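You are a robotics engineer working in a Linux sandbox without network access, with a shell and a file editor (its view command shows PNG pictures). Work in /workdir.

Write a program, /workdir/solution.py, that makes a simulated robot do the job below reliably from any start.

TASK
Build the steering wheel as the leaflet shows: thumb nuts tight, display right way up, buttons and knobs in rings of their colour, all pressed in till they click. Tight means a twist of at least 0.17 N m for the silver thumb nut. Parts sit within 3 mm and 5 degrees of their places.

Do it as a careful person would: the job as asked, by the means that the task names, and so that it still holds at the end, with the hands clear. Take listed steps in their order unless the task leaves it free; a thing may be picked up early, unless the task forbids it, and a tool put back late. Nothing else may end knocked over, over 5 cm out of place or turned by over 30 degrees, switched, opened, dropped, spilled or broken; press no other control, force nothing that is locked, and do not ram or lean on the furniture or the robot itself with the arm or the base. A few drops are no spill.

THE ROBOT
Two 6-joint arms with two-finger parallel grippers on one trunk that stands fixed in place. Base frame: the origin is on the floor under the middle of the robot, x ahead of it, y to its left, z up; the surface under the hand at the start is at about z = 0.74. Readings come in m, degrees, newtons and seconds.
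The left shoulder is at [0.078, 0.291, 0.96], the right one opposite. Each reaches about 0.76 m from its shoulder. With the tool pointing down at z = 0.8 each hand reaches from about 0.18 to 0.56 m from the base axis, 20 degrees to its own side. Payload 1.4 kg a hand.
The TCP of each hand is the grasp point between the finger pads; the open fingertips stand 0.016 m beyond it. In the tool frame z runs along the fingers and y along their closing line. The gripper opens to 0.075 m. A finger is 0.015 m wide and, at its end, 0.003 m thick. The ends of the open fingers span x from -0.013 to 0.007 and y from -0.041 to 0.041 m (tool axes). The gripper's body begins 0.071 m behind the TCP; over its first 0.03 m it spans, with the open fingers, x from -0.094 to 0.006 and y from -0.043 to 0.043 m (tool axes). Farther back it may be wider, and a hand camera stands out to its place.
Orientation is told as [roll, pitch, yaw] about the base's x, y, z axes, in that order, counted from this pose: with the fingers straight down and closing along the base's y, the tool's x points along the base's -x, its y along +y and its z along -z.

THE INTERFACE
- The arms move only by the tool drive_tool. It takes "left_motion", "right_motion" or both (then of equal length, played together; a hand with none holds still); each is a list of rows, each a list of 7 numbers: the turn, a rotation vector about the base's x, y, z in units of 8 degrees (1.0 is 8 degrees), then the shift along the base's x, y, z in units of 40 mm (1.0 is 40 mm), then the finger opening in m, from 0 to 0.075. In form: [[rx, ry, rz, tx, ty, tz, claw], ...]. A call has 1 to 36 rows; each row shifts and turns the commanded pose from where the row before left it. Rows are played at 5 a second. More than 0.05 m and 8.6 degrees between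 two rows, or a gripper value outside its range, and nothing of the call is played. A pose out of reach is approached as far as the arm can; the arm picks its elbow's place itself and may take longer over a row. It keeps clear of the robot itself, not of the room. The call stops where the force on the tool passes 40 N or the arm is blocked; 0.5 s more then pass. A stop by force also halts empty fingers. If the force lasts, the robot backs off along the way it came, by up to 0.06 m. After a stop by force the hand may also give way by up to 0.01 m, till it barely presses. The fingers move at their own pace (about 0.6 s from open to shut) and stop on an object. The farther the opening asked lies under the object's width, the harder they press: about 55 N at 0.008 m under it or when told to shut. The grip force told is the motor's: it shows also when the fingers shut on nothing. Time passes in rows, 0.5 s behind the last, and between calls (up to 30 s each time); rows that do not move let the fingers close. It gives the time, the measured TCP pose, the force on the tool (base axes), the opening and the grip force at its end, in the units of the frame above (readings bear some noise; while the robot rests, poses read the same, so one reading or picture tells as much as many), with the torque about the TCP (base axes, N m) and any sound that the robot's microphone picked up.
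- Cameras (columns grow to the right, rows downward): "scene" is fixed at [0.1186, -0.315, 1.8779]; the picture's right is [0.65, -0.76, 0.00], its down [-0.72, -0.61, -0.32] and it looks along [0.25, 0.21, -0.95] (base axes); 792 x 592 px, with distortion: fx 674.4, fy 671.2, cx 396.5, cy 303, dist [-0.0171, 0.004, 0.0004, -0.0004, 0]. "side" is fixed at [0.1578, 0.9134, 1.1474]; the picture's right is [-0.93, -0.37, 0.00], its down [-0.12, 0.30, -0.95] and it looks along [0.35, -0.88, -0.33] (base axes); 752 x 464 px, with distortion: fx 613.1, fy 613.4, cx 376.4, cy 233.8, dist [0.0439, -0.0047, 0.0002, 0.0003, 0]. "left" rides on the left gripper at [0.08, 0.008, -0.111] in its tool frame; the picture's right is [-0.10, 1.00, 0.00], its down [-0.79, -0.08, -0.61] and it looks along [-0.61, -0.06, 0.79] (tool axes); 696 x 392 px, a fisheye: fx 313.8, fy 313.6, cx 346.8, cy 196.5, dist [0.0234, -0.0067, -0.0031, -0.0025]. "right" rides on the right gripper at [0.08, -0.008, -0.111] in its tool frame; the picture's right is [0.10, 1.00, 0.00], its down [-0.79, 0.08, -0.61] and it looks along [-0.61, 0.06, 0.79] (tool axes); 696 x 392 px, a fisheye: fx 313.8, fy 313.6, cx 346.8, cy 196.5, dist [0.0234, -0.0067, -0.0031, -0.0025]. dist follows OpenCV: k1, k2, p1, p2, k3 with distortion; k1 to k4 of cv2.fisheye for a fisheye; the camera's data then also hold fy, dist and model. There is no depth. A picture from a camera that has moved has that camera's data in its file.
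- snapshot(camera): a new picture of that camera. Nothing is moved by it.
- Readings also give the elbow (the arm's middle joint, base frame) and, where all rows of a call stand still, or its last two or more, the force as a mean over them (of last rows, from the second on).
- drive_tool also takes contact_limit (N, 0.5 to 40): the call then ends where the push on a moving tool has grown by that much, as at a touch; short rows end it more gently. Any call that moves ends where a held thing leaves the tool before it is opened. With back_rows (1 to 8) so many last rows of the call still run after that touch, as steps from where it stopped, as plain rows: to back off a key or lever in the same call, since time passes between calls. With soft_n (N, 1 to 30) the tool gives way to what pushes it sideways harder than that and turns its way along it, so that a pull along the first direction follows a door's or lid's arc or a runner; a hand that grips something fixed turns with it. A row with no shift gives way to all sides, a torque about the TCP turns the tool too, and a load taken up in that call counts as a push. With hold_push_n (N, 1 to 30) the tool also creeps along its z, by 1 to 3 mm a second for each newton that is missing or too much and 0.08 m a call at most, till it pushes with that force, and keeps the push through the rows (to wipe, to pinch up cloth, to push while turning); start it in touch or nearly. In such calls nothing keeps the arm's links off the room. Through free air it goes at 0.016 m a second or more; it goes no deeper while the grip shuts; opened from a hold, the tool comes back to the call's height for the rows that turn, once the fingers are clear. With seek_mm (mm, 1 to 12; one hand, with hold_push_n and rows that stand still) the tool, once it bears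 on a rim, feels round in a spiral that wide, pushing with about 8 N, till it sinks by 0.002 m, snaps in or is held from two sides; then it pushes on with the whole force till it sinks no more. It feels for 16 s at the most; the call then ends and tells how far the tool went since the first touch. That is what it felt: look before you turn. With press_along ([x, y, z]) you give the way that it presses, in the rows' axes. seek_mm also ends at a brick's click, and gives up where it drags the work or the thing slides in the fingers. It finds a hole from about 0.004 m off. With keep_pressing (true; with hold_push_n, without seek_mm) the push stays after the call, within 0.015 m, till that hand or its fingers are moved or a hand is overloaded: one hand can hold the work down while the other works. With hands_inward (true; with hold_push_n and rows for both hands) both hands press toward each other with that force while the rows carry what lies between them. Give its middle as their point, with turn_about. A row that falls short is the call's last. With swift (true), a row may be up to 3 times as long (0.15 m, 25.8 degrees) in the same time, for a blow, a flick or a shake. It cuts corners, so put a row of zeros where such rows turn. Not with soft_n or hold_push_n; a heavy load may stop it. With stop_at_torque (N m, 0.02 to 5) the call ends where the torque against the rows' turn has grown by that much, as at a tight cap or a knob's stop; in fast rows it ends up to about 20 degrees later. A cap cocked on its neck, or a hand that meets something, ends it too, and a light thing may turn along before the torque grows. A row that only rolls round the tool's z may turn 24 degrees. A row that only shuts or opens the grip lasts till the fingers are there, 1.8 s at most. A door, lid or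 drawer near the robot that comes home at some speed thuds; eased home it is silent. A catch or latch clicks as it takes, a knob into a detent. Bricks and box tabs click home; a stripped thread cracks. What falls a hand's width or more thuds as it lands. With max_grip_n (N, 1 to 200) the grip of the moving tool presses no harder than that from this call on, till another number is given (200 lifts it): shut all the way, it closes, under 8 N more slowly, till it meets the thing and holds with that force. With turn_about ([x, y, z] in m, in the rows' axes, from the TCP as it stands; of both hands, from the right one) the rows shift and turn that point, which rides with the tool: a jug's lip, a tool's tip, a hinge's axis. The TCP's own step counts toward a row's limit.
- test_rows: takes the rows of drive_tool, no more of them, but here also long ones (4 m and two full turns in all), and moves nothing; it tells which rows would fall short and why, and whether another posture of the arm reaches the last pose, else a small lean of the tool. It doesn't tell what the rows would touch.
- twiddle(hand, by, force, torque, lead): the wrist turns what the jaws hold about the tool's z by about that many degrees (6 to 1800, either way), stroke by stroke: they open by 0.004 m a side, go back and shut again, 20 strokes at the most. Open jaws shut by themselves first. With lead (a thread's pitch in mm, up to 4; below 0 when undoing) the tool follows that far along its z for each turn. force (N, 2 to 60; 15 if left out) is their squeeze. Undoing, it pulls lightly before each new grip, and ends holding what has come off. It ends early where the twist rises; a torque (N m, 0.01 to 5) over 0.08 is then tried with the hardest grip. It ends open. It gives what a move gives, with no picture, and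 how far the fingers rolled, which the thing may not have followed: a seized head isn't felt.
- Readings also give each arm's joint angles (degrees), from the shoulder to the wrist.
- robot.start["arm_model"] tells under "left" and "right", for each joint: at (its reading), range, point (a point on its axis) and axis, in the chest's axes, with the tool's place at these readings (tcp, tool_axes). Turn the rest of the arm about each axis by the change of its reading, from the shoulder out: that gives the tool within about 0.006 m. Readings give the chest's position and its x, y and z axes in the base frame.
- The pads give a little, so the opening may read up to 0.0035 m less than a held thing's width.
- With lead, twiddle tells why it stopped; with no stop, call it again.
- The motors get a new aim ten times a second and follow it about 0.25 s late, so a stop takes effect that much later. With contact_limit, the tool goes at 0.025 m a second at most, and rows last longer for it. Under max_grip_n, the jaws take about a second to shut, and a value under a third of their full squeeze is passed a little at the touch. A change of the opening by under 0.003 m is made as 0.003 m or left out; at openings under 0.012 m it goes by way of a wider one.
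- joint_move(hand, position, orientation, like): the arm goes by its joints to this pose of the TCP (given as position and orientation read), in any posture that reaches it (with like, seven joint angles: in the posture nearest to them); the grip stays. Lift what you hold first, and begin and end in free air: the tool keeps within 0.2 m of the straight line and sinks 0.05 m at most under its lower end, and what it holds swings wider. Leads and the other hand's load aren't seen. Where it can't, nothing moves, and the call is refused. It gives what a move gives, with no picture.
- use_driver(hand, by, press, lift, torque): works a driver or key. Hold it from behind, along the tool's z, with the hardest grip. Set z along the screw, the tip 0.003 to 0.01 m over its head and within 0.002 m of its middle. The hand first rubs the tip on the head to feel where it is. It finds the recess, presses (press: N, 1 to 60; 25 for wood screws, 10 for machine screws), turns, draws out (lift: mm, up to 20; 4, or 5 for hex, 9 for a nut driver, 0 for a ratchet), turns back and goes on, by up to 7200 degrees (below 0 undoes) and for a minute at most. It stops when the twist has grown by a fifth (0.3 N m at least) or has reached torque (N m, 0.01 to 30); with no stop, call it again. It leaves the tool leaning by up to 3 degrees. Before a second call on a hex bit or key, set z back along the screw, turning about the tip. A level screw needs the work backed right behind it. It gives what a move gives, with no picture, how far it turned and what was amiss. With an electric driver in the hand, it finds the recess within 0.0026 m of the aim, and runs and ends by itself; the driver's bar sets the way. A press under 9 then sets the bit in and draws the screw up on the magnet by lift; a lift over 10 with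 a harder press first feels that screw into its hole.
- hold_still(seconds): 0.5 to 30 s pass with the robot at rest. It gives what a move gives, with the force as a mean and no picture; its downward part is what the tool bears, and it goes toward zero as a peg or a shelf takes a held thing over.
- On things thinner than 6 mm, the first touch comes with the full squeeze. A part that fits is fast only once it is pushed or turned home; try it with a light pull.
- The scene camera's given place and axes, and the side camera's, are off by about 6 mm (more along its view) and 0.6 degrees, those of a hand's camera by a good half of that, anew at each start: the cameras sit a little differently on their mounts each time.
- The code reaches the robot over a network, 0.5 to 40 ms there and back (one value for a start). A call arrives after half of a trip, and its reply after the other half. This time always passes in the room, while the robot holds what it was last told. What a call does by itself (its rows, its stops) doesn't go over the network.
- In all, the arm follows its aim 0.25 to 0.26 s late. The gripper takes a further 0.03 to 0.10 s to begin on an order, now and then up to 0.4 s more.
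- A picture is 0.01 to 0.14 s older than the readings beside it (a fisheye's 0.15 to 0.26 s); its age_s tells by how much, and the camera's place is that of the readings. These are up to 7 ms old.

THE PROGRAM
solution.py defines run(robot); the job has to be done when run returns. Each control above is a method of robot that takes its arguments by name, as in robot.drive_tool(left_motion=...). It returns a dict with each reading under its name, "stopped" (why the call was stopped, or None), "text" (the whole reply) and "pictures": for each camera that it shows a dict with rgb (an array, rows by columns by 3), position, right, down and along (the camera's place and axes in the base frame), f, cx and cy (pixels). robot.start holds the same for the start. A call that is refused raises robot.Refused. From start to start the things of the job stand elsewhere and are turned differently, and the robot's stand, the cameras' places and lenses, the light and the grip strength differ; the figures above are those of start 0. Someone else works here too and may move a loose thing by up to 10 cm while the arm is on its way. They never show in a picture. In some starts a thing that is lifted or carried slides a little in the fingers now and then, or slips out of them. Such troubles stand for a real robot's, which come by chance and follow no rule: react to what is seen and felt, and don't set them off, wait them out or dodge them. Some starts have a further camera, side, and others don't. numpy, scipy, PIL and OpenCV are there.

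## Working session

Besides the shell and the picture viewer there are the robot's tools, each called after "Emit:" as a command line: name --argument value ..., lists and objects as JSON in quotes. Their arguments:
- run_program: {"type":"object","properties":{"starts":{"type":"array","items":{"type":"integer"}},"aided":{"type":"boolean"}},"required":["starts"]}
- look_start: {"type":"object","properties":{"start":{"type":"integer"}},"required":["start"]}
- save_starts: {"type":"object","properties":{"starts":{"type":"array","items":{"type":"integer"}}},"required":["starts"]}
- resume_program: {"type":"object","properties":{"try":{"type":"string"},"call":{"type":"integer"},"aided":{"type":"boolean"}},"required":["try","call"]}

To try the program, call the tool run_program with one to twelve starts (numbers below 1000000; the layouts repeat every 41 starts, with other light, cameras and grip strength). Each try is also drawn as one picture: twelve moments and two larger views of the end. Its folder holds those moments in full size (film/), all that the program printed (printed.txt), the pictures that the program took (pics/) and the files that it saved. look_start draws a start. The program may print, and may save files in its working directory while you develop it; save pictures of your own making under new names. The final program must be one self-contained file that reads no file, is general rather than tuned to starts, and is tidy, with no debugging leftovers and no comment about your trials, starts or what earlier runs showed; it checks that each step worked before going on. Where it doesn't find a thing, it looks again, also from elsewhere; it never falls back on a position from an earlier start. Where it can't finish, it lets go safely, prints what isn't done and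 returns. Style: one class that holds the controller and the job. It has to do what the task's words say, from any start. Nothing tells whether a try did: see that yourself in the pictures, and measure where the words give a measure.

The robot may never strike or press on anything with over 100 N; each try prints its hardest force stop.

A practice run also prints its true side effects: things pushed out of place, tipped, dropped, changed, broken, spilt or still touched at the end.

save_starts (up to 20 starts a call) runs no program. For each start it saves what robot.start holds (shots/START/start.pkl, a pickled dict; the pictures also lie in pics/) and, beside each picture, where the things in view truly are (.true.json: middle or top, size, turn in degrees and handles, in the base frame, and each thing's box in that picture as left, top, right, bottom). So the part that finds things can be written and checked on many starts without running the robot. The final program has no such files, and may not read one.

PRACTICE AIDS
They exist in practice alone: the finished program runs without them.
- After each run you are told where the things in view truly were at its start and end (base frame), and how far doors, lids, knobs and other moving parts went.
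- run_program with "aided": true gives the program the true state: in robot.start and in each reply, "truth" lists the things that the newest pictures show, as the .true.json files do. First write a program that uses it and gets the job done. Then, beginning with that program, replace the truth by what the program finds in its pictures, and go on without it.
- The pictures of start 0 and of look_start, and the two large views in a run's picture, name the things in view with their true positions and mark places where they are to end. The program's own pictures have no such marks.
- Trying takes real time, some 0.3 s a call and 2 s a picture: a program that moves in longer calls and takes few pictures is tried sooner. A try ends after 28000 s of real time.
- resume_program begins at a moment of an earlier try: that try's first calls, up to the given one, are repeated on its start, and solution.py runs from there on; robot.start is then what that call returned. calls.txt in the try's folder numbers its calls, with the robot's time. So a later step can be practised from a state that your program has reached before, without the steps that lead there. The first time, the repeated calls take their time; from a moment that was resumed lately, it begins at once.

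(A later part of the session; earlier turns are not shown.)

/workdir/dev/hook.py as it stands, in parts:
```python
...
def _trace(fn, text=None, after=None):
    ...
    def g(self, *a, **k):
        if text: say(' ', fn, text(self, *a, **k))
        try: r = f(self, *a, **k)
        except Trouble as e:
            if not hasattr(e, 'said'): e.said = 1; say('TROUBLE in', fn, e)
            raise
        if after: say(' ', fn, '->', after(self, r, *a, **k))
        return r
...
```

Emit:
run_program --starts '[41,42,43,49,54,80,3,5,6,7,10,14]' --aided true

```text
start 41: the program ran to its end; ended at 2252 s after 1135 calls; force stops 0; side effects: none; picture: runs/027_start41/film.png
truly, at the start (base frame, m): shift paddle bar middle [0.327, 0.292, 0.764], turned -74.0 degrees; wheel spacer middle [0.337, -0.379, 0.747], turned -5.0 degrees; steering wheel plate middle [0.522, 0.268, 0.764], turned -104.0 degrees; clamp plate middle [0.229, -0.356, 0.744], turned -53.0 degrees; silver thumb nut middle [0.353, 0.045, 0.746], turned 146.0 degrees; silver thumb nut middle [0.361, -0.024, 0.746], turned -61.0 degrees; silver thumb nut middle [0.375, -0.159, 0.746], turned -78.0 degrees; red push button middle [0.213, -0.041, 0.749], turned 163.0 degrees; yellow push button middle [0.338, 0.093, 0.749], turned -95.0 degrees; white push button middle [0.343, -0.082, 0.749], turned -3.0 degrees; green push button middle [0.252, -0.003, 0.749], turned 5.0 degrees; orange push button middle [0.35, -0.272, 0.749], turned 16.0 degrees; blue push button middle [0.288, -0.021, 0.758], turned -90.0 degrees; purple rotary knob middle [0.46, -0.385, 0.755], turned -90.0 degrees; gold rotary knob middle [0.536, -0.503, 0.751], turned -2.0 degrees; dash display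 middle [0.527, -0.415, 0.756], turned -90.0 degrees
truly, at the end (base frame, m): shift paddle bar middle [0.487, -0.046, 0.782], turned -90.0 degrees; wheel spacer middle [0.48, -0.045, 0.791], turned -90.0 degrees; steering wheel plate middle [0.498, -0.046, 0.8], turned -90.0 degrees; clamp plate middle [0.48, -0.045, 0.806], turned -90.0 degrees; silver thumb nut middle [0.497, -0.018, 0.816], turned 107.0 degrees; silver thumb nut middle [0.497, -0.072, 0.816], turned -78.0 degrees; silver thumb nut middle [0.461, -0.045, 0.816], turned -84.0 degrees; red push button middle [0.549, 0.052, 0.803], turned 153.0 degrees; yellow push button middle [0.559, 0.019, 0.803], turned 119.0 degrees; white push button middle [0.523, 0.016, 0.803], turned -152.0 degrees; green push button middle [0.55, -0.144, 0.803], turned -128.0 degrees; orange push button middle [0.56, -0.111, 0.803], turned -153.0 degrees; blue push button middle [0.524, -0.108, 0.803], turned -105.0 degrees; purple rotary knob middle [0.451, 0.008, 0.805], turned -36.0 degrees; gold rotary knob middle [0.452, -0.1, 0.805], turned 53.0 degrees; dash display middle [0.549, -0.046, 0.806], turned -90.0 degrees
Trouble: the white button does not go in.
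The steering wheel is built.

start 42: the program ran to its end; ended at 1924 s after 1049 calls; force stops 0; side effects: none; picture: runs/027_start42/film.png
truly, at the start (base frame, m): shift paddle bar middle [0.543, -0.164, 0.764], turned -120.0 degrees; wheel spacer middle [0.187, -0.449, 0.747], turned -52.0 degrees; steering wheel plate middle [0.681, -0.26, 0.764], turned -137.0 degrees; clamp plate middle [0.116, -0.534, 0.744], turned -86.0 degrees; silver thumb nut middle [0.372, -0.331, 0.746], turned -78.0 degrees; silver thumb nut middle [0.308, -0.381, 0.746], turned 69.0 degrees; silver thumb nut middle [0.277, -0.416, 0.746], turned 120.0 degrees; red push button middle [0.296, -0.323, 0.758], turned -135.0 degrees; yellow push button middle [0.428, -0.142, 0.749], turned 23.0 degrees; white push button middle [0.262, -0.357, 0.758], turned -135.0 degrees; green push button middle [0.347, -0.197, 0.749], turned -151.0 degrees; orange push button middle [0.19, -0.365, 0.749], turned 157.0 degrees; blue push button middle [0.255, -0.275, 0.749], turned -105.0 degrees; purple rotary knob middle [0.208, -0.632, 0.755], turned -124.0 degrees; gold rotary knob middle [0.05, -0.751, 0.751], turned -102.0 degrees; dash display middle [0.246, -0.695, 0.756], turned -124.0 degrees
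truly, at the end (base frame, m): shift paddle bar middle [0.454, -0.446, 0.782], turned -135.0 degrees; wheel spacer middle [0.448, -0.442, 0.791], turned -135.0 degrees; steering wheel plate middle [0.462, -0.454, 0.8], turned -135.0 degrees; clamp plate middle [0.449, -0.441, 0.806], turned -135.0 degrees; silver thumb nut middle [0.48, -0.435, 0.816], turned -87.0 degrees; silver thumb nut middle [0.442, -0.473, 0.816], turned 49.0 degrees; silver thumb nut middle [0.436, -0.429, 0.816], turned 81.0 degrees; red push button middle [0.567, -0.421, 0.803], turned -51.0 degrees; yellow push button middle [0.551, -0.451, 0.803], turned -146.0 degrees; white push button middle [0.524, -0.428, 0.803], turned -35.0 degrees; green push button middle [0.429, -0.56, 0.803], turned 168.0 degrees; orange push button middle [0.46, -0.543, 0.803], turned 87.0 degrees; blue push button middle [0.436, -0.516, 0.803], turned 180.0 degrees; purple rotary knob middle [0.467, -0.383, 0.805], turned -79.0 degrees; gold rotary knob middle [0.391, -0.459, 0.805], turned -103.0 degrees; dash display middle [0.498, -0.49, 0.806], turned -135.0 degrees
Trouble: the fingers did not shut on the thumb nut 1.
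Trouble: the fingers met something beside the yellow button.
Trouble: the fingers did not shut on the left grip.
Trouble: the right grip does not go in.
Trouble: the fingers did not shut on the left grip.
Trouble: the fingers did not shut on the left grip.
GIVE UP left grip
The steering wheel is built.

start 43: the program ran to its end; ended at 3981 s after 2099 calls; force stops 3, the hardest at 47 N; side effects: none; picture: runs/027_start43/film.png
truly, at the start (base frame, m): shift paddle bar middle [0.411, 0.355, 0.764], turned -103.0 degrees; wheel spacer middle [0.461, -0.336, 0.747], turned 77.0 degrees; steering wheel plate middle [0.583, 0.29, 0.764], turned -87.0 degrees; clamp plate middle [0.358, -0.271, 0.744], turned -119.0 degrees; silver thumb nut middle [0.489, 0.085, 0.746], turned -157.0 degrees; silver thumb nut middle [0.462, -0.108, 0.746], turned -86.0 degrees; silver thumb nut middle [0.486, 0.023, 0.746], turned 170.0 degrees; red push button middle [0.394, -0.05, 0.758], turned 137.0 degrees; yellow push button middle [0.356, 0.224, 0.749], turned 88.0 degrees; white push button middle [0.337, -0.102, 0.749], turned 132.0 degrees; green push button middle [0.317, 0.162, 0.749], turned -175.0 degrees; orange push button middle [0.388, -0.175, 0.749], turned 63.0 degrees; blue push button middle [0.392, 0.048, 0.758], turned -89.0 degrees; purple rotary knob middle [0.586, -0.336, 0.755], turned -108.0 degrees; gold rotary knob middle [0.432, -0.437, 0.751], turned 143.0 degrees; dash display middle [0.64, -0.386, 0.756], turned -108.0 degrees
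truly, at the end (base frame, m): shift paddle bar middle [0.587, 0.004, 0.782], turned -90.0 degrees; wheel spacer middle [0.58, 0.005, 0.791], turned -90.0 degrees; steering wheel plate middle [0.598, 0.004, 0.8], turned -91.0 degrees; clamp plate middle [0.579, 0.005, 0.806], turned -90.0 degrees; silver thumb nut middle [0.597, 0.032, 0.816], turned -176.0 degrees; silver thumb nut middle [0.597, -0.022, 0.816], turned -86.0 degrees; silver thumb nut middle [0.561, 0.005, 0.816], turned 170.0 degrees; red push button middle [0.65, 0.101, 0.803], turned 173.0 degrees; yellow push button middle [0.66, 0.068, 0.803], turned 166.0 degrees; white push button middle [0.624, 0.066, 0.804], turned -176.0 degrees; green push button middle [0.648, -0.094, 0.803], turned -162.0 degrees; orange push button middle [0.658, -0.062, 0.803], turned 165.0 degrees; blue push button middle [0.622, -0.058, 0.803], turned -110.0 degrees; purple rotary knob middle [0.552, 0.059, 0.805], turned -73.0 degrees; gold rotary knob middle [0.55, -0.049, 0.805], turned -160.0 degrees; dash display middle [0.395, 0.23, 0.752], turned 161.0 degrees
Trouble: the thumb nut 1 is not tight.
Trouble: the thumb nut 2 is not tight.
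Trouble: the thumb nut 1 is not tight.
Trouble: the thumb nut 1 is not tight.
GIVE UP thumb nut 1
Trouble: the yellow button did not click.
Trouble: the orange button does not show under the fingers.
Trouble: the fingers met something beside the green button.
Not done: display.

start 49: the program ran to its end; ended at 1754 s after 888 calls; force stops 0; side effects: none; picture: runs/027_start49/film.png
truly, at the start (base frame, m): shift paddle bar middle [0.222, 0.227, 0.764], turned -116.0 degrees; wheel spacer middle [0.303, -0.296, 0.747], turned 97.0 degrees; steering wheel plate middle [0.541, 0.141, 0.764], turned -90.0 degrees; clamp plate middle [0.614, -0.485, 0.744], turned -112.0 degrees; silver thumb nut middle [0.33, -0.044, 0.746], turned -40.0 degrees; silver thumb nut middle [0.334, -0.11, 0.746], turned -106.0 degrees; silver thumb nut middle [0.31, -0.186, 0.746], turned 64.0 degrees; red push button middle [0.245, -0.088, 0.758], turned -91.0 degrees; yellow push button middle [0.183, 0.076, 0.749], turned -27.0 degrees; white push button middle [0.187, -0.143, 0.749], turned -79.0 degrees; green push button middle [0.192, -0.004, 0.749], turned -31.0 degrees; orange push button middle [0.2, -0.345, 0.749], turned 72.0 degrees; blue push button middle [0.184, -0.078, 0.749], turned -26.0 degrees; purple rotary knob middle [0.41, -0.435, 0.755], turned -90.0 degrees; gold rotary knob middle [0.303, -0.504, 0.751], turned -133.0 degrees; dash display middle [0.477, -0.465, 0.756], turned -90.0 degrees
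truly, at the end (base frame, m): shift paddle bar middle [0.437, -0.095, 0.782], turned -90.0 degrees; wheel spacer middle [0.429, -0.095, 0.791], turned -90.0 degrees; steering wheel plate middle [0.448, -0.096, 0.8], turned -90.0 degrees; clamp plate middle [0.429, -0.095, 0.806], turned -90.0 degrees; silver thumb nut middle [0.411, -0.095, 0.816], turned -106.0 degrees; silver thumb nut middle [0.447, -0.068, 0.816], turned -105.0 degrees; silver thumb nut middle [0.447, -0.122, 0.816], turned 51.0 degrees; red push button middle [0.499, 0.003, 0.803], turned -42.0 degrees; yellow push button middle [0.183, 0.076, 0.749], turned -27.0 degrees; white push button middle [0.187, -0.143, 0.749], turned -79.0 degrees; green push button middle [0.192, -0.004, 0.749], turned -31.0 degrees; orange push button middle [0.509, -0.16, 0.803], turned -156.0 degrees; blue push button middle [0.184, -0.078, 0.749], turned -26.0 degrees; purple rotary knob middle [0.401, -0.042, 0.805], turned -37.0 degrees; gold rotary knob middle [0.401, -0.15, 0.805], turned -71.0 degrees; dash display middle [0.499, -0.095, 0.806], turned -90.0 degrees
Trouble: the clamp plate slipped out of the fingers.
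Trouble: the white button does not show under the fingers.
Trouble: the blue button does not show under the fingers.
Trouble: the yellow button does not show under the fingers.
Trouble: the green button does not show under the fingers.
Trouble: the white button does not show under the fingers.
Trouble: the arm was stopped on its way.
Trouble: the yellow button does not show under the fingers.
Trouble: the arm was stopped on its way.
Trouble: the white button does not show under the fingers.
Trouble: the blue button does not show under the fingers.
Trouble: the fingers met something beside the yellow button.
Trouble: the arm was stopped on its way.
GIVE UP white button
GIVE UP blue button
GIVE UP yellow button
GIVE UP green button
The steering wheel is built.

start 54: the program ran to its end; ended at 2199 s after 1115 calls; force stops 0; side effects: none; picture: runs/027_start54/film.png
truly, at the start (base frame, m): shift paddle bar middle [0.364, 0.185, 0.764], turned -78.0 degrees; wheel spacer middle [0.388, -0.372, 0.747], turned 63.0 degrees; steering wheel plate middle [0.581, 0.156, 0.764], turned -89.0 degrees; clamp plate middle [0.745, -0.576, 0.744], turned 84.0 degrees; silver thumb nut middle [0.388, -0.07, 0.746], turned 109.0 degrees; silver thumb nut middle [0.395, -0.14, 0.746], turned -120.0 degrees; silver thumb nut middle [0.411, -0.279, 0.746], turned 63.0 degrees; red push button middle [0.396, -0.218, 0.749], turned -49.0 degrees; yellow push button middle [0.295, -0.027, 0.749], turned 12.0 degrees; white push button middle [0.298, -0.181, 0.749], turned 47.0 degrees; green push button middle [0.271, -0.074, 0.749], turned 87.0 degrees; orange push button middle [0.284, -0.288, 0.749], turned -36.0 degrees; blue push button middle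 [0.284, -0.114, 0.749], turned -61.0 degrees; purple rotary knob middle [0.514, -0.472, 0.755], turned -89.0 degrees; gold rotary knob middle [0.514, -0.532, 0.755], turned -89.0 degrees; dash display middle [0.7, -0.452, 0.752], turned -165.0 degrees
truly, at the end (base frame, m): shift paddle bar middle [0.536, -0.145, 0.782], turned -90.0 degrees; wheel spacer middle [0.529, -0.145, 0.791], turned -90.0 degrees; steering wheel plate middle [0.548, -0.145, 0.8], turned -90.0 degrees; clamp plate middle [0.53, -0.145, 0.806], turned -90.0 degrees; silver thumb nut middle [0.547, -0.172, 0.816], turned 96.0 degrees; silver thumb nut middle [0.511, -0.145, 0.816], turned -145.0 degrees; silver thumb nut middle [0.547, -0.118, 0.816], turned 67.0 degrees; red push button middle [0.599, -0.047, 0.804], turned 169.0 degrees; yellow push button middle [0.609, -0.08, 0.804], turned -179.0 degrees; white push button middle [0.574, -0.083, 0.803], turned 160.0 degrees; green push button middle [0.599, -0.243, 0.803], turned -158.0 degrees; orange push button middle [0.609, -0.21, 0.803], turned -150.0 degrees; blue push button middle [0.573, -0.207, 0.803], turned 159.0 degrees; purple rotary knob middle [0.502, -0.091, 0.805], turned -35.0 degrees; gold rotary knob middle [0.501, -0.199, 0.805], turned -52.0 degrees; dash display middle [0.599, -0.145, 0.806], turned -90.0 degrees
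The steering wheel is built.

start 80: the program ran to its end; ended at 402 s after 211 calls; force stops 0; side effects: none; picture: runs/027_start80/film.png
truly, at the start (base frame, m): shift paddle bar middle [0.45, 0.254, 0.764], turned -82.0 degrees; wheel spacer middle [0.708, -0.09, 0.747], turned 174.0 degrees; steering wheel plate middle [0.646, 0.154, 0.764], turned -96.0 degrees; clamp plate middle [0.38, -0.257, 0.744], turned 170.0 degrees; silver thumb nut middle [0.487, 0.007, 0.746], turned 173.0 degrees; silver thumb nut middle [0.471, -0.042, 0.746], turned -99.0 degrees; silver thumb nut middle [0.467, -0.123, 0.746], turned -36.0 degrees; red push button middle [0.316, -0.06, 0.749], turned -140.0 degrees; yellow push button middle [0.436, 0.102, 0.749], turned -74.0 degrees; white push button middle [0.339, -0.165, 0.749], turned -93.0 degrees; green push button middle [0.388, 0.027, 0.758], turned -90.0 degrees; orange push button middle [0.506, -0.239, 0.749], turned 133.0 degrees; blue push button middle [0.444, 0.03, 0.749], turned -150.0 degrees; purple rotary knob middle [0.467, -0.313, 0.751], turned 126.0 degrees; gold rotary knob middle [0.51, -0.489, 0.751], turned 61.0 degrees; dash display middle [0.698, -0.36, 0.756], turned -73.0 degrees
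truly, at the end (base frame, m): shift paddle bar middle [0.587, -0.045, 0.782], turned -91.0 degrees; wheel spacer middle [0.579, -0.045, 0.791], turned -90.0 degrees; steering wheel plate middle [0.621, 0.216, 0.763], turned -96.0 degrees; clamp plate middle [0.38, -0.257, 0.744], turned 170.0 degrees; silver thumb nut middle [0.487, 0.007, 0.746], turned 173.0 degrees; silver thumb nut middle [0.471, -0.042, 0.746], turned -99.0 degrees; silver thumb nut middle [0.467, -0.123, 0.746], turned -36.0 degrees; red push button middle [0.316, -0.06, 0.749], turned -140.0 degrees; yellow push button middle [0.436, 0.102, 0.749], turned -74.0 degrees; white push button middle [0.339, -0.165, 0.749], turned -93.0 degrees; green push button middle [0.388, 0.027, 0.758], turned -90.0 degrees; orange push button middle [0.506, -0.239, 0.749], turned 133.0 degrees; blue push button middle [0.444, 0.03, 0.749], turned -150.0 degrees; purple rotary knob middle [0.467, -0.313, 0.751], turned 126.0 degrees; gold rotary knob middle [0.51, -0.489, 0.751], turned 61.0 degrees; dash display middle [0.698, -0.362, 0.756], turned -72.0 degrees
Trouble: the wheel plate is not where it was.
Trouble: the wheel plate is not where it was.
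Trouble: the wheel plate is nowhere to be seen.
Trouble: gave up on wheel plate.
Not done: wheel plate, clamp plate, thumb nut 1, thumb nut 2, thumb nut 3, white button, blue button, yellow button, orange button, red button, green button, purple knob, gold knob, display, left grip, right grip.

start 3: the program ran to its end; ended at 1943 s after 1017 calls; force stops 0; side effects: none; picture: runs/027_start3/film.png
truly, at the start (base frame, m): shift paddle bar middle [0.292, 0.155, 0.764], turned -99.0 degrees; wheel spacer middle [0.587, -0.221, 0.747], turned -112.0 degrees; steering wheel plate middle [0.523, 0.098, 0.764], turned -104.0 degrees; clamp plate middle [0.297, -0.367, 0.744], turned -179.0 degrees; silver thumb nut middle [0.376, -0.041, 0.746], turned -34.0 degrees; silver thumb nut middle [0.383, -0.125, 0.746], turned -38.0 degrees; silver thumb nut middle [0.379, -0.22, 0.746], turned 73.0 degrees; red push button middle [0.329, -0.213, 0.749], turned -47.0 degrees; yellow push button middle [0.381, 0.086, 0.749], turned -117.0 degrees; white push button middle [0.353, -0.267, 0.749], turned -71.0 degrees; green push button middle [0.213, -0.211, 0.749], turned 53.0 degrees; orange push button middle [0.245, -0.283, 0.749], turned 1.0 degrees; blue push button middle [0.252, -0.147, 0.749], turned -67.0 degrees; purple rotary knob middle [0.416, -0.458, 0.755], turned -86.0 degrees; gold rotary knob middle [0.439, -0.616, 0.751], turned 74.0 degrees; dash display middle [0.63, -0.486, 0.752], turned 104.0 degrees
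truly, at the end (base frame, m): shift paddle bar middle [0.486, -0.145, 0.782], turned -90.0 degrees; wheel spacer middle [0.479, -0.145, 0.791], turned -90.0 degrees; steering wheel plate middle [0.498, -0.145, 0.8], turned -90.0 degrees; clamp plate middle [0.479, -0.145, 0.806], turned -90.0 degrees; silver thumb nut middle [0.497, -0.172, 0.816], turned -100.0 degrees; silver thumb nut middle [0.497, -0.118, 0.816], turned -61.0 degrees; silver thumb nut middle [0.461, -0.145, 0.816], turned 66.0 degrees; red push button middle [0.329, -0.213, 0.749], turned -47.0 degrees; yellow push button middle [0.559, -0.079, 0.803], turned 134.0 degrees; white push button middle [0.523, -0.083, 0.803], turned 173.0 degrees; green push button middle [0.549, -0.242, 0.803], turned -169.0 degrees; orange push button middle [0.245, -0.283, 0.749], turned 1.0 degrees; blue push button middle [0.248, -0.152, 0.749], turned -125.0 degrees; purple rotary knob middle [0.451, -0.091, 0.805], turned -35.0 degrees; gold rotary knob middle [0.451, -0.199, 0.805], turned 130.0 degrees; dash display middle [0.549, -0.144, 0.806], turned -90.0 degrees
Trouble: the white button is not where it was.
Trouble: the fingers met something beside the blue button.
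Trouble: the orange button is not where it was.
Trouble: the red button is not where it was.
Trouble: the fingers met something beside the blue button.
Trouble: the orange button does not show under the fingers.
Trouble: the red button does not show under the fingers.
Trouble: the fingers met something beside the blue button.
Trouble: the orange button does not show under the fingers.
Trouble: the fingers did not shut on the red button.
GIVE UP blue button
GIVE UP orange button
GIVE UP red button
Trouble: the gold knob does not go in.
The steering wheel is built.

start 5: the program ran to its end; ended at 2252 s after 1151 calls; force stops 0; side effects: none; picture: runs/027_start5/film.png
truly, at the start (base frame, m): shift paddle bar middle [0.281, 0.183, 0.764], turned -112.0 degrees; wheel spacer middle [0.474, -0.6, 0.747], turned 71.0 degrees; steering wheel plate middle [0.511, 0.25, 0.764], turned -93.0 degrees; clamp plate middle [0.377, -0.356, 0.744], turned -61.0 degrees; silver thumb nut middle [0.366, 0.011, 0.746], turned 135.0 degrees; silver thumb nut middle [0.386, -0.092, 0.746], turned -132.0 degrees; silver thumb nut middle [0.344, -0.273, 0.746], turned 97.0 degrees; red push button middle [0.222, -0.129, 0.749], turned -85.0 degrees; yellow push button middle [0.288, 0.025, 0.758], turned -90.0 degrees; white push button middle [0.325, -0.191, 0.749], turned -58.0 degrees; green push button middle [0.235, -0.052, 0.749], turned 117.0 degrees; orange push button middle [0.389, -0.275, 0.749], turned -9.0 degrees; blue push button middle [0.327, -0.067, 0.749], turned 89.0 degrees; purple rotary knob middle [0.499, -0.417, 0.755], turned -76.0 degrees; gold rotary knob middle [0.372, -0.434, 0.751], turned 25.0 degrees; dash display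 middle [0.571, -0.431, 0.756], turned -76.0 degrees
truly, at the end (base frame, m): 
Trouble: the left grip does not show under the fingers.
Trouble: the fingers did not shut on the left grip.
Trouble: the fingers did not shut on the left grip.
GIVE UP left grip
Trouble: the clamp plate slipped out of the fingers.
Trouble: the white button does not go in.
Trouble: the orange button slipped out of the fingers.
Trouble: the fingers did not shut on the orange button.
Trouble: the orange button does not show under the fingers.
GIVE UP orange button
Trouble: the display slipped out of the fingers.
Trouble: the display slipped out of the fingers.
The steering wheel is built.

start 6: the program ran to its end; ended at 2302 s after 1140 calls; force stops 0; side effects: none; picture: runs/027_start6/film.png
truly, at the start (base frame, m): shift paddle bar middle [0.309, 0.341, 0.764], turned -61.0 degrees; wheel spacer middle [0.337, -0.269, 0.747], turned -162.0 degrees; steering wheel plate middle [0.532, 0.327, 0.764], turned -70.0 degrees; clamp plate middle [0.377, -0.398, 0.744], turned -2.0 degrees; silver thumb nut middle [0.375, 0.152, 0.746], turned 150.0 degrees; silver thumb nut middle [0.34, 0.011, 0.746], turned 93.0 degrees; silver thumb nut middle [0.345, -0.098, 0.746], turned -101.0 degrees; red push button middle [0.238, -0.004, 0.749], turned 94.0 degrees; yellow push button middle [0.241, 0.086, 0.749], turned 42.0 degrees; white push button middle [0.346, -0.049, 0.749], turned -151.0 degrees; green push button middle [0.319, 0.079, 0.749], turned 7.0 degrees; orange push button middle [0.324, -0.162, 0.749], turned -174.0 degrees; blue push button middle [0.22, 0.132, 0.749], turned 134.0 degrees; purple rotary knob middle [0.483, -0.311,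 0.755], turned -84.0 degrees; gold rotary knob middle [0.446, -0.53, 0.751], turned 167.0 degrees; dash display middle [0.552, -0.335, 0.756], turned -84.0 degrees
truly, at the end (base frame, m): shift paddle bar middle [0.487, 0.004, 0.782], turned -90.0 degrees; wheel spacer middle [0.479, 0.005, 0.791], turned -90.0 degrees; steering wheel plate middle [0.498, 0.004, 0.8], turned -90.0 degrees; clamp plate middle [0.48, 0.005, 0.806], turned -90.0 degrees; silver thumb nut middle [0.497, 0.032, 0.816], turned 145.0 degrees; silver thumb nut middle [0.497, -0.022, 0.816], turned 70.0 degrees; silver thumb nut middle [0.461, 0.005, 0.816], turned -86.0 degrees; red push button middle [0.549, 0.102, 0.804], turned -164.0 degrees; yellow push button middle [0.559, 0.069, 0.803], turned 146.0 degrees; white push button middle [0.523, 0.066, 0.803], turned 177.0 degrees; green push button middle [0.549, -0.094, 0.803], turned -175.0 degrees; orange push button middle [0.559, -0.061, 0.803], turned -84.0 degrees; blue push button middle [0.523, -0.058, 0.803], turned -152.0 degrees; purple rotary knob middle [0.451, 0.058, 0.805], turned -21.0 degrees; gold rotary knob middle [0.451, -0.05, 0.805], turned -137.0 degrees; dash display middle [0.549, 0.004, 0.806], turned -90.0 degrees
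Trouble: the seat of the yellow button does not show.
The steering wheel is built.

start 7: the program ran to its end; ended at 2143 s after 1100 calls; force stops 3, the hardest at 44 N; side effects: none; picture: runs/027_start7/film.png
truly, at the start (base frame, m): shift paddle bar middle [0.372, 0.211, 0.764], turned -90.0 degrees; wheel spacer middle [0.317, -0.322, 0.747], turned 42.0 degrees; steering wheel plate middle [0.58, 0.234, 0.764], turned -81.0 degrees; clamp plate middle [0.411, -0.363, 0.744], turned -89.0 degrees; silver thumb nut middle [0.412, 0.012, 0.746], turned -80.0 degrees; silver thumb nut middle [0.436, -0.097, 0.746], turned -95.0 degrees; silver thumb nut middle [0.416, -0.19, 0.746], turned 42.0 degrees; red push button middle [0.292, -0.047, 0.749], turned -165.0 degrees; yellow push button middle [0.451, 0.104, 0.749], turned -163.0 degrees; white push button middle [0.284, -0.247, 0.749], turned -101.0 degrees; green push button middle [0.338, -0.023, 0.758], turned -90.0 degrees; orange push button middle [0.434, -0.27, 0.749], turned -156.0 degrees; blue push button middle [0.41, -0.139, 0.749], turned -74.0 degrees; purple rotary knob middle [0.506, -0.442, 0.755], turned -96.0 degrees; gold rotary knob middle [0.406, -0.473, 0.751], turned -170.0 degrees; dash display middle [0.57, -0.479, 0.756], turned -96.0 degrees
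truly, at the end (base frame, m): shift paddle bar middle [0.537, -0.095, 0.782], turned -90.0 degrees; wheel spacer middle [0.529, -0.095, 0.791], turned -90.0 degrees; steering wheel plate middle [0.548, -0.095, 0.8], turned -90.0 degrees; clamp plate middle [0.529, -0.095, 0.806], turned -90.0 degrees; silver thumb nut middle [0.547, -0.122, 0.816], turned -110.0 degrees; silver thumb nut middle [0.547, -0.068, 0.816], turned -68.0 degrees; silver thumb nut middle [0.511, -0.095, 0.816], turned 46.0 degrees; red push button middle [0.598, 0.003, 0.803], turned 91.0 degrees; yellow push button middle [0.609, -0.03, 0.803], turned 37.0 degrees; white push button middle [0.573, -0.033, 0.803], turned 164.0 degrees; green push button middle [0.599, -0.193, 0.803], turned -116.0 degrees; orange push button middle [0.609, -0.16, 0.803], turned -147.0 degrees; blue push button middle [0.573, -0.157, 0.803], turned -161.0 degrees; purple rotary knob middle [0.501, -0.041, 0.805], turned -51.0 degrees; gold rotary knob middle [0.501, -0.149, 0.805], turned -119.0 degrees; dash display middle [0.599, -0.095, 0.806], turned -90.0 degrees
Trouble: the thumb nut 1 is not tight.
Trouble: the yellow button does not show under the fingers.
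Trouble: the yellow button did not click.
The steering wheel is built.

start 10: the program ran to its end; ended at 3451 s after 1766 calls; force stops 0; side effects: none; picture: runs/027_start10/film.png
truly, at the start (base frame, m): shift paddle bar middle [0.329, 0.342, 0.764], turned -105.0 degrees; wheel spacer middle [0.3, -0.243, 0.747], turned 16.0 degrees; steering wheel plate middle [0.57, 0.303, 0.764], turned -66.0 degrees; clamp plate middle [0.402, -0.201, 0.744], turned -158.0 degrees; silver thumb nut middle [0.389, 0.038, 0.746], turned 140.0 degrees; silver thumb nut middle [0.435, -0.035, 0.746], turned -23.0 degrees; silver thumb nut middle [0.387, -0.036, 0.746], turned 3.0 degrees; red push button middle [0.282, -0.019, 0.749], turned 85.0 degrees; yellow push button middle [0.386, 0.183, 0.749], turned -45.0 degrees; white push button middle [0.302, -0.171, 0.749], turned 127.0 degrees; green push button middle [0.338, 0.077, 0.758], turned -90.0 degrees; orange push button middle [0.338, -0.115, 0.758], turned -90.0 degrees; blue push button middle [0.294, 0.064, 0.749], turned 80.0 degrees; purple rotary knob middle [0.513, -0.336, 0.755], turned -83.0 degrees; gold rotary knob middle [0.382, -0.47, 0.751], turned 75.0 degrees; dash display middle [0.583, -0.359, 0.756], turned -83.0 degrees
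truly, at the end (base frame, m): shift paddle bar middle [0.537, 0.004, 0.782], turned -89.0 degrees; wheel spacer middle [0.529, 0.005, 0.791], turned -90.0 degrees; steering wheel plate middle [0.548, 0.005, 0.8], turned -89.0 degrees; clamp plate middle [0.528, 0.005, 0.806], turned -90.0 degrees; silver thumb nut middle [0.511, 0.005, 0.816], turned 145.0 degrees; silver thumb nut middle [0.547, 0.032, 0.816], turned -32.0 degrees; silver thumb nut middle [0.547, -0.022, 0.816], turned 3.0 degrees; red push button middle [0.598, 0.104, 0.803], turned 150.0 degrees; yellow push button middle [0.329, -0.194, 0.749], turned 110.0 degrees; white push button middle [0.572, 0.067, 0.803], turned 163.0 degrees; green push button middle [0.6, -0.092, 0.803], turned -131.0 degrees; orange push button middle [0.61, -0.059, 0.803], turned -157.0 degrees; blue push button middle [0.574, -0.057, 0.803], turned -158.0 degrees; purple rotary knob middle [0.5, 0.059, 0.805], turned -23.0 degrees; gold rotary knob middle [0.501, -0.049, 0.805], turned 128.0 degrees; dash display middle [0.599, 0.006, 0.806], turned -89.0 degrees
Trouble: the spacer does not show under the fingers.
Trouble: the thumb nut 1 is not tight.
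Trouble: the thumb nut 2 is not tight.
Trouble: the thumb nut 1 is not tight.
Trouble: the fingers met something beside the yellow button.
Trouble: the fingers met something beside the yellow button.
Not done: yellow button.

start 14: the program ran to its end; ended at 2398 s after 1193 calls; force stops 0; side effects: none; picture: runs/027_start14/film.png
truly, at the start (base frame, m): shift paddle bar middle [0.383, 0.258, 0.764], turned -120.0 degrees; wheel spacer middle [0.361, -0.236, 0.747], turned 73.0 degrees; steering wheel plate middle [0.629, 0.225, 0.764], turned -123.0 degrees; clamp plate middle [0.385, -0.517, 0.744], turned -92.0 degrees; silver thumb nut middle [0.383, 0.02, 0.746], turned 53.0 degrees; silver thumb nut middle [0.378, -0.099, 0.746], turned -101.0 degrees; silver thumb nut middle [0.38, -0.155, 0.746], turned -96.0 degrees; red push button middle [0.288, -0.119, 0.758], turned -90.0 degrees; yellow push button middle [0.232, 0.118, 0.749], turned 160.0 degrees; white push button middle [0.32, -0.046, 0.749], turned -86.0 degrees; green push button middle [0.285, 0.093, 0.749], turned 115.0 degrees; orange push button middle [0.238, -0.272, 0.749], turned 69.0 degrees; blue push button middle [0.231, -0.134, 0.749], turned 19.0 degrees; purple rotary knob middle [0.46, -0.427, 0.755], turned -89.0 degrees; gold rotary knob middle [0.544, -0.6, 0.751], turned 170.0 degrees; dash display middle [0.683, -0.491, 0.752], turned 32.0 degrees
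truly, at the end (base frame, m): shift paddle bar middle [0.487, -0.096, 0.782], turned -90.0 degrees; wheel spacer middle [0.479, -0.095, 0.791], turned -90.0 degrees; steering wheel plate middle [0.498, -0.095, 0.8], turned -89.0 degrees; clamp plate middle [0.479, -0.095, 0.806], turned -89.0 degrees; silver thumb nut middle [0.497, -0.122, 0.816], turned 76.0 degrees; silver thumb nut middle [0.497, -0.068, 0.816], turned -97.0 degrees; silver thumb nut middle [0.461, -0.095, 0.816], turned -123.0 degrees; red push button middle [0.288, -0.119, 0.758], turned -88.0 degrees; yellow push button middle [0.558, -0.029, 0.803], turned 152.0 degrees; white push button middle [0.32, -0.046, 0.749], turned -86.0 degrees; green push button middle [0.551, -0.192, 0.804], turned 18.0 degrees; orange push button middle [0.56, -0.159, 0.803], turned -177.0 degrees; blue push button middle [0.29, -0.171, 0.764], turned 12.0 degrees; purple rotary knob middle [0.45, -0.042, 0.805], turned -38.0 degrees; gold rotary knob middle [0.452, -0.15, 0.805], turned -141.0 degrees; dash display middle [0.549, -0.094, 0.806], turned -89.0 degrees
Trouble: the white button is not where it was.
Trouble: the fingers did not shut on the left grip.
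Trouble: the spacer is not where it was.
Trouble: the thumb nut 1 is not tight.
Trouble: the thumb nut 2 is not tight.
Trouble: the fingers did not shut on the white button.
Trouble: the arm was stopped on its way.
Trouble: the fingers met something beside the yellow button.
Trouble: the red button is not where it was.
Trouble: the fingers did not shut on the green button.
Trouble: the white button does not show under the fingers.
Trouble: the arm was stopped on its way.
Trouble: the red button does not show under the fingers.
Trouble: the green button is held askew.
GIVE UP white button
Trouble: the fingers met something beside the blue button.
Trouble: the red button does not show under the fingers.
GIVE UP blue button
GIVE UP red button
Trouble: the left grip is not where it was.
Trouble: the fingers did not shut on the right grip.
Trouble: the left grip is not where it was.
Trouble: the fingers did not shut on the right grip.
GIVE UP left grip
Trouble: the right grip does not show under the fingers.
GIVE UP right grip
The steering wheel is built.
```

```bash
cd /workdir; cp -r src src_027; for s in 49 3 14; do echo == $s; grep -n "====\|TROUBLE" runs/027_start$s/log.txt | cut -d: -f2- | tr '\n' ';' | sed 's/==== //g; s/TROUBLE in//g; s/ t[0-9]*;/;/g' | cut -c1-3000; echo; done
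```

```text
== 49
[3] left grip aside;[41] right grip aside;[62] paddle bar ;[97] spacer ;[129] wheel plate ;[173] clamp plate ;[190]  drive the clamp plate slipped out of the fingers;[191] clamp plate ;[227] thumb nut 1 ;[304] thumb nut 2 ;[380] thumb nut 3 ;[451] white button ;[463]  approach the white button does not show under the fingers;[464] blue button ;[475]  approach the blue button does not show under the fingers;[476] yellow button ;[488]  approach the yellow button does not show under the fingers;[489] orange button ;[510] orange button ;[560] red button ;[599] green button ;[611]  approach the green button does not show under the fingers;[612] white button ;[622]  approach the white button does not show under the fingers;[623] blue button ;[625]  travel the arm was stopped on its way;[626] yellow button ;[638]  approach the yellow button does not show under the fingers;[639] green button ;[640]  travel the arm was stopped on its way;[641] white button ;[653]  approach the white button does not show under the fingers;[654] blue button ;[670]  approach the blue button does not show under the fingers;[671] yellow button ;[686]  pick the fingers met something beside the yellow button;[687] green button ;[690]  travel the arm was stopped on its way;[691] purple knob ;[722] gold knob ;[755] display ;[794] left grip ;[834] right grip ;

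== 3
[25] white button aside;[49]  inspect the white button is not where it was;[50] right grip aside;[75] paddle bar ;[108] spacer ;[143] wheel plate ;[177] clamp plate ;[207] thumb nut 1 ;[280] thumb nut 2 ;[368] thumb nut 3 ;[454] white button ;[515] blue button ;[525]  pick the fingers met something beside the blue button;[526] yellow button ;[560] orange button ;[572]  inspect the orange button is not where it was;[573] red button ;[584]  inspect the red button is not where it was;[585] green button ;[606] green button ;[657] blue button ;[667]  pick the fingers met something beside the blue button;[668] orange button ;[682]  approach the orange button does not show under the fingers;[683] red button ;[697]  approach the red button does not show under the fingers;[698] blue button ;[708]  pick the fingers met something beside the blue button;[709] orange button ;[719]  approach the orange button does not show under the fingers;[720] red button ;[736]  pick the fingers did not shut on the red button;[737] purple knob ;[773] gold knob ;[828]  insert the gold knob does not go in;[839] gold knob ;[872] display ;[910] left grip ;[948] right grip ;

== 14
[36] white button aside;[61]  inspect the white button is not where it was;[62] left grip aside;[83]  pick the fingers did not shut on the left grip;[84] paddle bar ;[118] spacer ;[130]  inspect the spacer is not where it was;[131] spacer ;[174] wheel plate ;[193] wheel plate ;[224] clamp plate ;[253] thumb nut 1 ;[330]  tighten the thumb nut 1 is not tight;[331] thumb nut 2 ;[407]  tighten the thumb nut 2 is not tight;[408] thumb nut 3 ;[483] thumb nut 1 ;[504] thumb nut 2 ;[530] white button ;[551]  pick the fingers did not shut on the white button;[552] blue button ;[554]  travel the arm was stopped on its way;[555] yellow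 button ;[583] yellow button ;[596]  pick the fingers met something beside the yellow button;[597] orange button ;[645] red button ;[653]  inspect the red button is not where it was;[654] green button ;[666]  pick the fingers did not shut on the green button;[667] white button ;[680]  approach the white button does not show under the fingers;[681] blue button ;[684]  travel the arm was stopped on its way;[685] yellow button ;[706] yellow button ;[757] red button ;[778]  approach the red button does not show under the fingers;[779] green button ;[798]  plan_load the green button is held askew;[799]  plan_load the green button is held askew;[806] blue button ;[834] blue button ;[844]  pick the fingers met something beside the blue button;[845] red button ;[870]  approach the red button does not show under the fingers;[871] green button ;[900] green button ;[935] purple knob ;[978] gold knob ;[1013] display ;[1037] display ;[1058] display ;[1096] left grip ;[1109]  inspect the left grip is not where it was;[1110] right grip ;[1126]  pick the fingers did not shut on the right grip;[1127] left grip ;[1141]  inspect the left grip is not where it was;[1142] right grip ;[1158]  pick the fingers did not shut on the right grip;[1159] right grip ;[1173]  approach the right grip does not show under the fingers;
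```

```bash
cd /workdir; dev/L 027 49 451 489 200; dev/L 027 49 622 627 200
```

```text
[451] see r wheel plate ok 0.98 n374 [0.3 -1.4 0.9 0. 0. -0.1] sd [3.4 3.4 3.3 0.5 0.6 0.6] | true [448 -96 800] y-90 t0 bel-true [1.8 0.6 0.] y-90 t0
[451] seen_at_seat -> (([-0.3, 0.3, 0.6, -1. , 0.2, -0.]), '| true [411 -95 816] y-107 t0 bel-true [1.9 -0.6 0.4] y-90 t0')
[451] ==== white button t964
[451] plan -> right cost 2.49 tool [191 -146 758 0 -16 4] rel pitch 78 w26.2 ROUGH 13 77
[452] d r n12 t969 [190 -154 875 97 0 1] e134 F [0.8 0.5 0.2] tz 0.01 w75.1 g0 {'right hand out of reach,': "row 11 (row 11: the arm would meet the robot's body; short by 0.008 m and 0.0 degrees)"}
[453] see r rack ok 0.94 n140 [2.1 3.2 0.7 0.4 -0.2 -0.2] sd [3.2 3.9 2.7 0.6 0.5 0.5] 
[453] spot r white button 0.76 p0.81 e0.86 r1 [188 -144 749 104 73] | true [187 -143 749] y-79 t90 bel-true [1.4 -0.4 -0.3] y104 t73
[454] d r n18 t974 [188 -139 822 8 0 -1] e138 F [0. 0.7 0.2] tz 0.03 w75.1 g0 
[455] see r rack ok 0.68/0.68 n196 [-1.1 0.1 0.7 0.1 0.1 0.2] sd [3.4 3.3 2.4 0.5 0.5 0.5] 
[456] d r n15 t978 [182 -153 878 52 0 0] e132 F [0.6 0.7 0.1] tz -0.01 w75.1 g0 {'right hand out of reach,': "row 13 (row 13: the arm would meet the robot's body; short by 0.008 m and 0.0 degrees)"}
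[457] see r rack ok 0.95 n188 [4.6 7.2 0.8 0.8 -0.7 0.3] sd [3. 3.3 2.4 0.5 0.5 0.5] 
[458] d r n16 t982 [212 -162 860 127 10 0] e140 F [0.2 0. 0.5] tz -0.01 w75.1 g0 
[459] see r rack ok 0.92 n234 [-0.3 -1.5 0.2 -0.1 0.2 -0.] sd [3.6 3.7 2.9 0.6 0.6 0.5] 
[459] spot r white button 0.80 p0.80 e1.00 r0 [189 -144 749 112 90] | true [187 -143 749] y-79 t90 bel-true [1.5 -0.3 -0.] y112 t90
[459] see r blue button ok 0.76/0.77 n89 [0.5 0.7 0.2 -13.6 -16.7 6.4] sd [0.9 1. 0.7 7.9 7.7 5.7] | true [184 -78 749] y-26 t90 bel-true [1.5 -0.6 -0.3] y-60 t94
[459] plan -> right cost 2.31 tool [191 -143 758 12 -16 0] rel pitch 90 w24.5 ROUGH -0 90
[460] d r n20 t989 [190 -141 803 13 -16 0] e128 F [-0.8 0.8 0.4] tz 0.02 w38.0 g0 
[461] see r white button NO 0.35/0.35 n136 [-2.5 -1.5 -0.4 0.5 0.6 -0.3] sd [3.2 2.8 1.5 2.7 6.7 1.4] | true [187 -143 749] y-79 t90 bel-true [1.6 -0.5 -0.] y-65 t90
[463] see r white button NO 0.33/0.35 n137 [-2.5 -1.6 -0. 0.4 0. -0.3] sd [4.4 3.9 2. 2.7 6.7 1.4] | true [187 -143 749] y-79 t90 bel-true [1.6 -0.5 -0.] y-65 t90
[463] TROUBLE in approach the white button does not show under the fingers
[463] recover 
[464] d r n6 t993 [192 -138 841 13 -15 1] e125 F [0.1 0.3 -0.4] tz -0.01 w38.0 g0 
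[464] ==== blue button t993
[464] plan -> left cost 2.39 tool [184 -77 757 -12 -16 0] rel pitch 110 w19.6 ROUGH -1 17
[465] d r n19 t999 [171 -560 968 -71 8 0] e102 F [-0.4 0.9 -1.4] tz 0.0 w38.0 g0 
[466] d l n28 t1005 [146 -61 878 -27 10 0] e96 F [-0.1 0.1 1.1] tz -0.03 w74.7 g0 {'left hand out of reach, ': "row 26 (row 26: the arm would meet the robot's body; short by 0.01 m and 0.0 degrees)"}
[467] see l rack NO 0.34/0.37 n223 [1.9 -7.3 2. -1. 0. 0.2] sd [3.6 4.6 3.3 0.7 0.5 0.6] 
[468] d l n18 t1009 [199 -43 876 -116 10 0] e97 F [0. -0.7 1.3] tz 0.04 w74.7 g0 {'left hand out of reach, ': "row 16 (row 16: the arm would meet the robot's body; short by 0.014 m and 0.0 degrees)"}
[469] see l rack ok 0.98 n151 [1.8 -5.6 1.8 -0.9 -0.3 -0.6] sd [3.7 4.7 3.3 0.7 0.5 0.6] 
[469] spot l blue button 0.81 p0.86 e0.87 r0 [187 -79 749 -26 90] | true [184 -78 749] y-26 t90 bel-true [2.2 -0.9 -0.] y-26 t90
[470] d l n11 t1012 [169 -44 875 -73 10 0] e100 F [-0.3 0.3 1.1] tz 0.02 w74.7 g0 {'left hand out of reach, ': "row 9 (row 9: the arm would meet the robot's body; short by 0.01 m and 0.0 degrees)"}
[471] see l rack ok 0.99 n200 [-0.3 -2.3 0.7 -0.5 0. 0.2] sd [3. 3.9 2.9 0.6 0.4 0.5] 
[471] see l blue button ok 0.69/0.70 n85 [0.2 0.3 0. 1.3 0.4 0.5] sd [0.6 0.7 0.8 7.2 4. 1.4] | true [184 -78 749] y-26 t90 bel-true [2.3 -0.6 0.1] y109 t89
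[471] see l white button ok 0.75/0.76 n70 [-0.5 0.3 -0.2 0.4 1.3 -0.4] sd [0.6 0.6 0.8 2.6 6.7 1.3] | true [187 -143 749] y-79 t90 bel-true [1.5 -0.3 -0.1] y165 t89
[471] see l red button ok 1.00 n47 [0.1 0.3 -0. -0. 0. -0.4] sd [1. 1.1 0.7 0.3 0.3 8.5] | true [245 -88 758] y-91 t0 bel-true [1.6 -0.3 0.5] y101 t0
[471] see l green button ok 1.00 n101 [0.7 -0.6 -0.2 1.9 0.5 -2.6] sd [1. 0.9 0.8 7.4 8.4 5.3] | true [192 -4 749] y-31 t90 bel-true [0.8 0.2 -0.] y104 t91
[471] plan -> left cost 2.34 tool [185 -77 758 -12 -16 0] rel pitch 105 w19.4 ROUGH 0 13
[472] d l n16 t1021 [187 -77 802 -12 -15 1] e74 F [0.4 0.7 1.] tz -0.02 w31.9 g0 
[473] see l blue button NO 0.07/0.08 n115 [-0.6 -0.5 0.2 -0.3 0.2 0.] sd [3.1 3.2 2.7 6.5 3.5 1.2] | true [184 -78 749] y-26 t90 bel-true [2.2 -0.7 0.1] y112 t89
[475] see l blue button NO 0.07/0.07 n117 [-1.6 -3.5 1.4 -0.5 0. -0.2] sd [4.3 4.3 3.7 6.5 3.5 1.3] | true [184 -78 749] y-26 t90 bel-true [2.2 -0.7 0.1] y112 t89
[475] TROUBLE in approach the blue button does not show under the fingers
[475] recover 
[476] d l n6 t1025 [188 -81 838 -12 -15 0] e70 F [0.5 1. -1.] tz -0.02 w31.9 g0 
[476] ==== yellow button t1025
[476] plan -> left cost 2.33 tool [185 77 758 -24 -16 -4] rel pitch 105 w19.2 ROUGH 4 12
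[477] d l n11 t1028 [145 91 876 -15 9 0] e133 F [-0.3 -0.6 0.4] tz 0.05 w75.1 g0 {'left hand out of reach, ': "row 9 (row 9: the arm would meet the robot's body; short by 0.008 m and 0.0 degrees)"}
[478] see l rack NO 0.10/0.12 n144 [4.2 -7.6 6.8 -1.4 -0.2 0.7] sd [4. 4.5 4.2 0.7 0.5 0.6] 
[479] d l n18 t1033 [192 110 876 -106 10 0] e132 F [0.2 -0.9 0.9] tz 0.05 w75.1 g0 {'left hand out of reach, ': "row 16 (row 16: the arm would meet the robot's body; short by 0.012 m and 0.0 degrees)"
[480] see l rack ok 0.99 n88 [0.5 -3.8 0.7 -0.4 -0.4 -0.5] sd [4.1 4.3 4.1 0.6 0.5 0.6] 
[480] spot l yellow button 0.61 p0.73 e0.66 r0 [185 76 749 165 90] | true [183 76 749] y-27 t73 bel-true [1.3 -0.2 0.] y165 t90
[481] d l n11 t1036 [163 108 875 -63 10 0] e135 F [0. -0.4 0.3] tz 0.01 w75.1 g0 {'left hand out of reach, ': "row 9 (row 9: the arm would meet the robot's body; short by 0.011 m and 0.0 degrees)"}
[482] see l rack ok 1.00 n159 [1.9 -1.7 0.1 -0.3 0.1 0.5] sd [3.4 3.8 3.7 0.6 0.5 0.5] 
[483] d l n16 t1040 [145 70 877 13 10 1] e128 F [0.4 -0.1 0.4] tz -0.05 w75.1 g0 {'left hand out of reach, ': "row 14 (row 14: the arm would meet the robot's body; short by 0.011 m and 0.0 degrees)"}
[484] see l rack NO 0.09/0.11 n195 [9.6 -4.1 7.6 -0.9 -1. 0.7] sd [3.6 4.2 3.8 0.6 0.5 0.5] 
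[484] plan -> left cost 2.15 tool [182 77 757 -23 -12 0] rel pitch 102 w18.0 relay
[485] d l n13 t1046 [185 72 874 -22 -12 0] e110 F [-0.3 -0.1 1.4] tz -0.02 w30.6 g0 {'left hand out of reach, ': "row 9 (row 9: the arm would meet the robot's body; short by 0.025 m and 0.0 degrees)"}
[486] see l yellow button NO 0.25/0.26 n85 [-3.2 -1.4 -0.2 -0.2 1.2 -0.7] sd [3.4 3.7 2. 7.6 4.1 2.] | true [183 76 749] y-27 t73 bel-true [1. -0.3 0.] y-162 t90
[488] see l yellow button NO 0.36/0.36 n84 [-2.1 2.1 -1.9 8. 8.6 -5.5] sd [4.5 5. 2.7 7.6 4.1 2.1] | true [183 76 749] y-27 t73 bel-true [1. -0.3 0.] y-162 t90
[488] TROUBLE in approach the yellow button does not show under the fingers
[488] recover 
[489] d l n6 t1050 [187 71 912 -23 -11 0] e105 F [1.3 0.5 -0.8] tz 0.0 w30.6 g0 
[489] ==== orange button t1050
[489] plan -> right cost 2.41 tool [207 -349 757 -24 -32 0] rel pitch 90 w24.6 ROUGH 0 -89
[622] see l white button NO 0.13/0.17 n119 [0.9 4.6 -2.5 0.3 0.1 1.] sd [4.7 4.5 4.5 2.2 5.8 1.2] | true [187 -143 749] y-79 t90 bel-true [1.2 -0.3 0.1] y57 t89
[622] TROUBLE in approach the white button does not show under the fingers
[622] recover 
[623] d l n6 t1278 [190 -143 837 12 -15 0] e62 F [-0.5 -0.3 -1.4] tz -0.01 w38.0 g0 
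[623] ==== blue button t1278
[623] plan -> right cost 2.39 tool [184 -78 758 -12 -16 0] rel pitch 105 w19.4 ROUGH 0 14
[624] d l n30 t1289 [170 558 972 71 8 -1] e101 F [1.4 1.4 1.] tz 0.02 w38.0 g0 
[625] d r n29 t1295 [201 -114 893 103 10 0] e129 F [-0.3 0.1 -0.3] tz 0.0 w74.9 g0 row 27: the arm was blocked (arm near the robot's body) 
[625] TROUBLE in travel the arm was stopped on its way
[625] recover 
[626] d r n6 t1297 [200 -115 933 103 9 0] e122 F [-0.3 -1.2 -1.] tz 0.04 w74.9 g0 
[626] ==== yellow button t1297
[626] plan -> right cost 2.44 tool [183 78 758 -12 -16 -4] rel pitch 105 w19.2 ROUGH 4 11
[627] d r n9 t1304 [195 47 878 117 9 0] e96 F [0.4 -1.4 -0.2] tz -0.02 w74.9 g0 {'right hand out of reach,': "row 7 (row 7: the arm would meet the robot's body; short by 0.007 m and 0.0 degrees)"}
```

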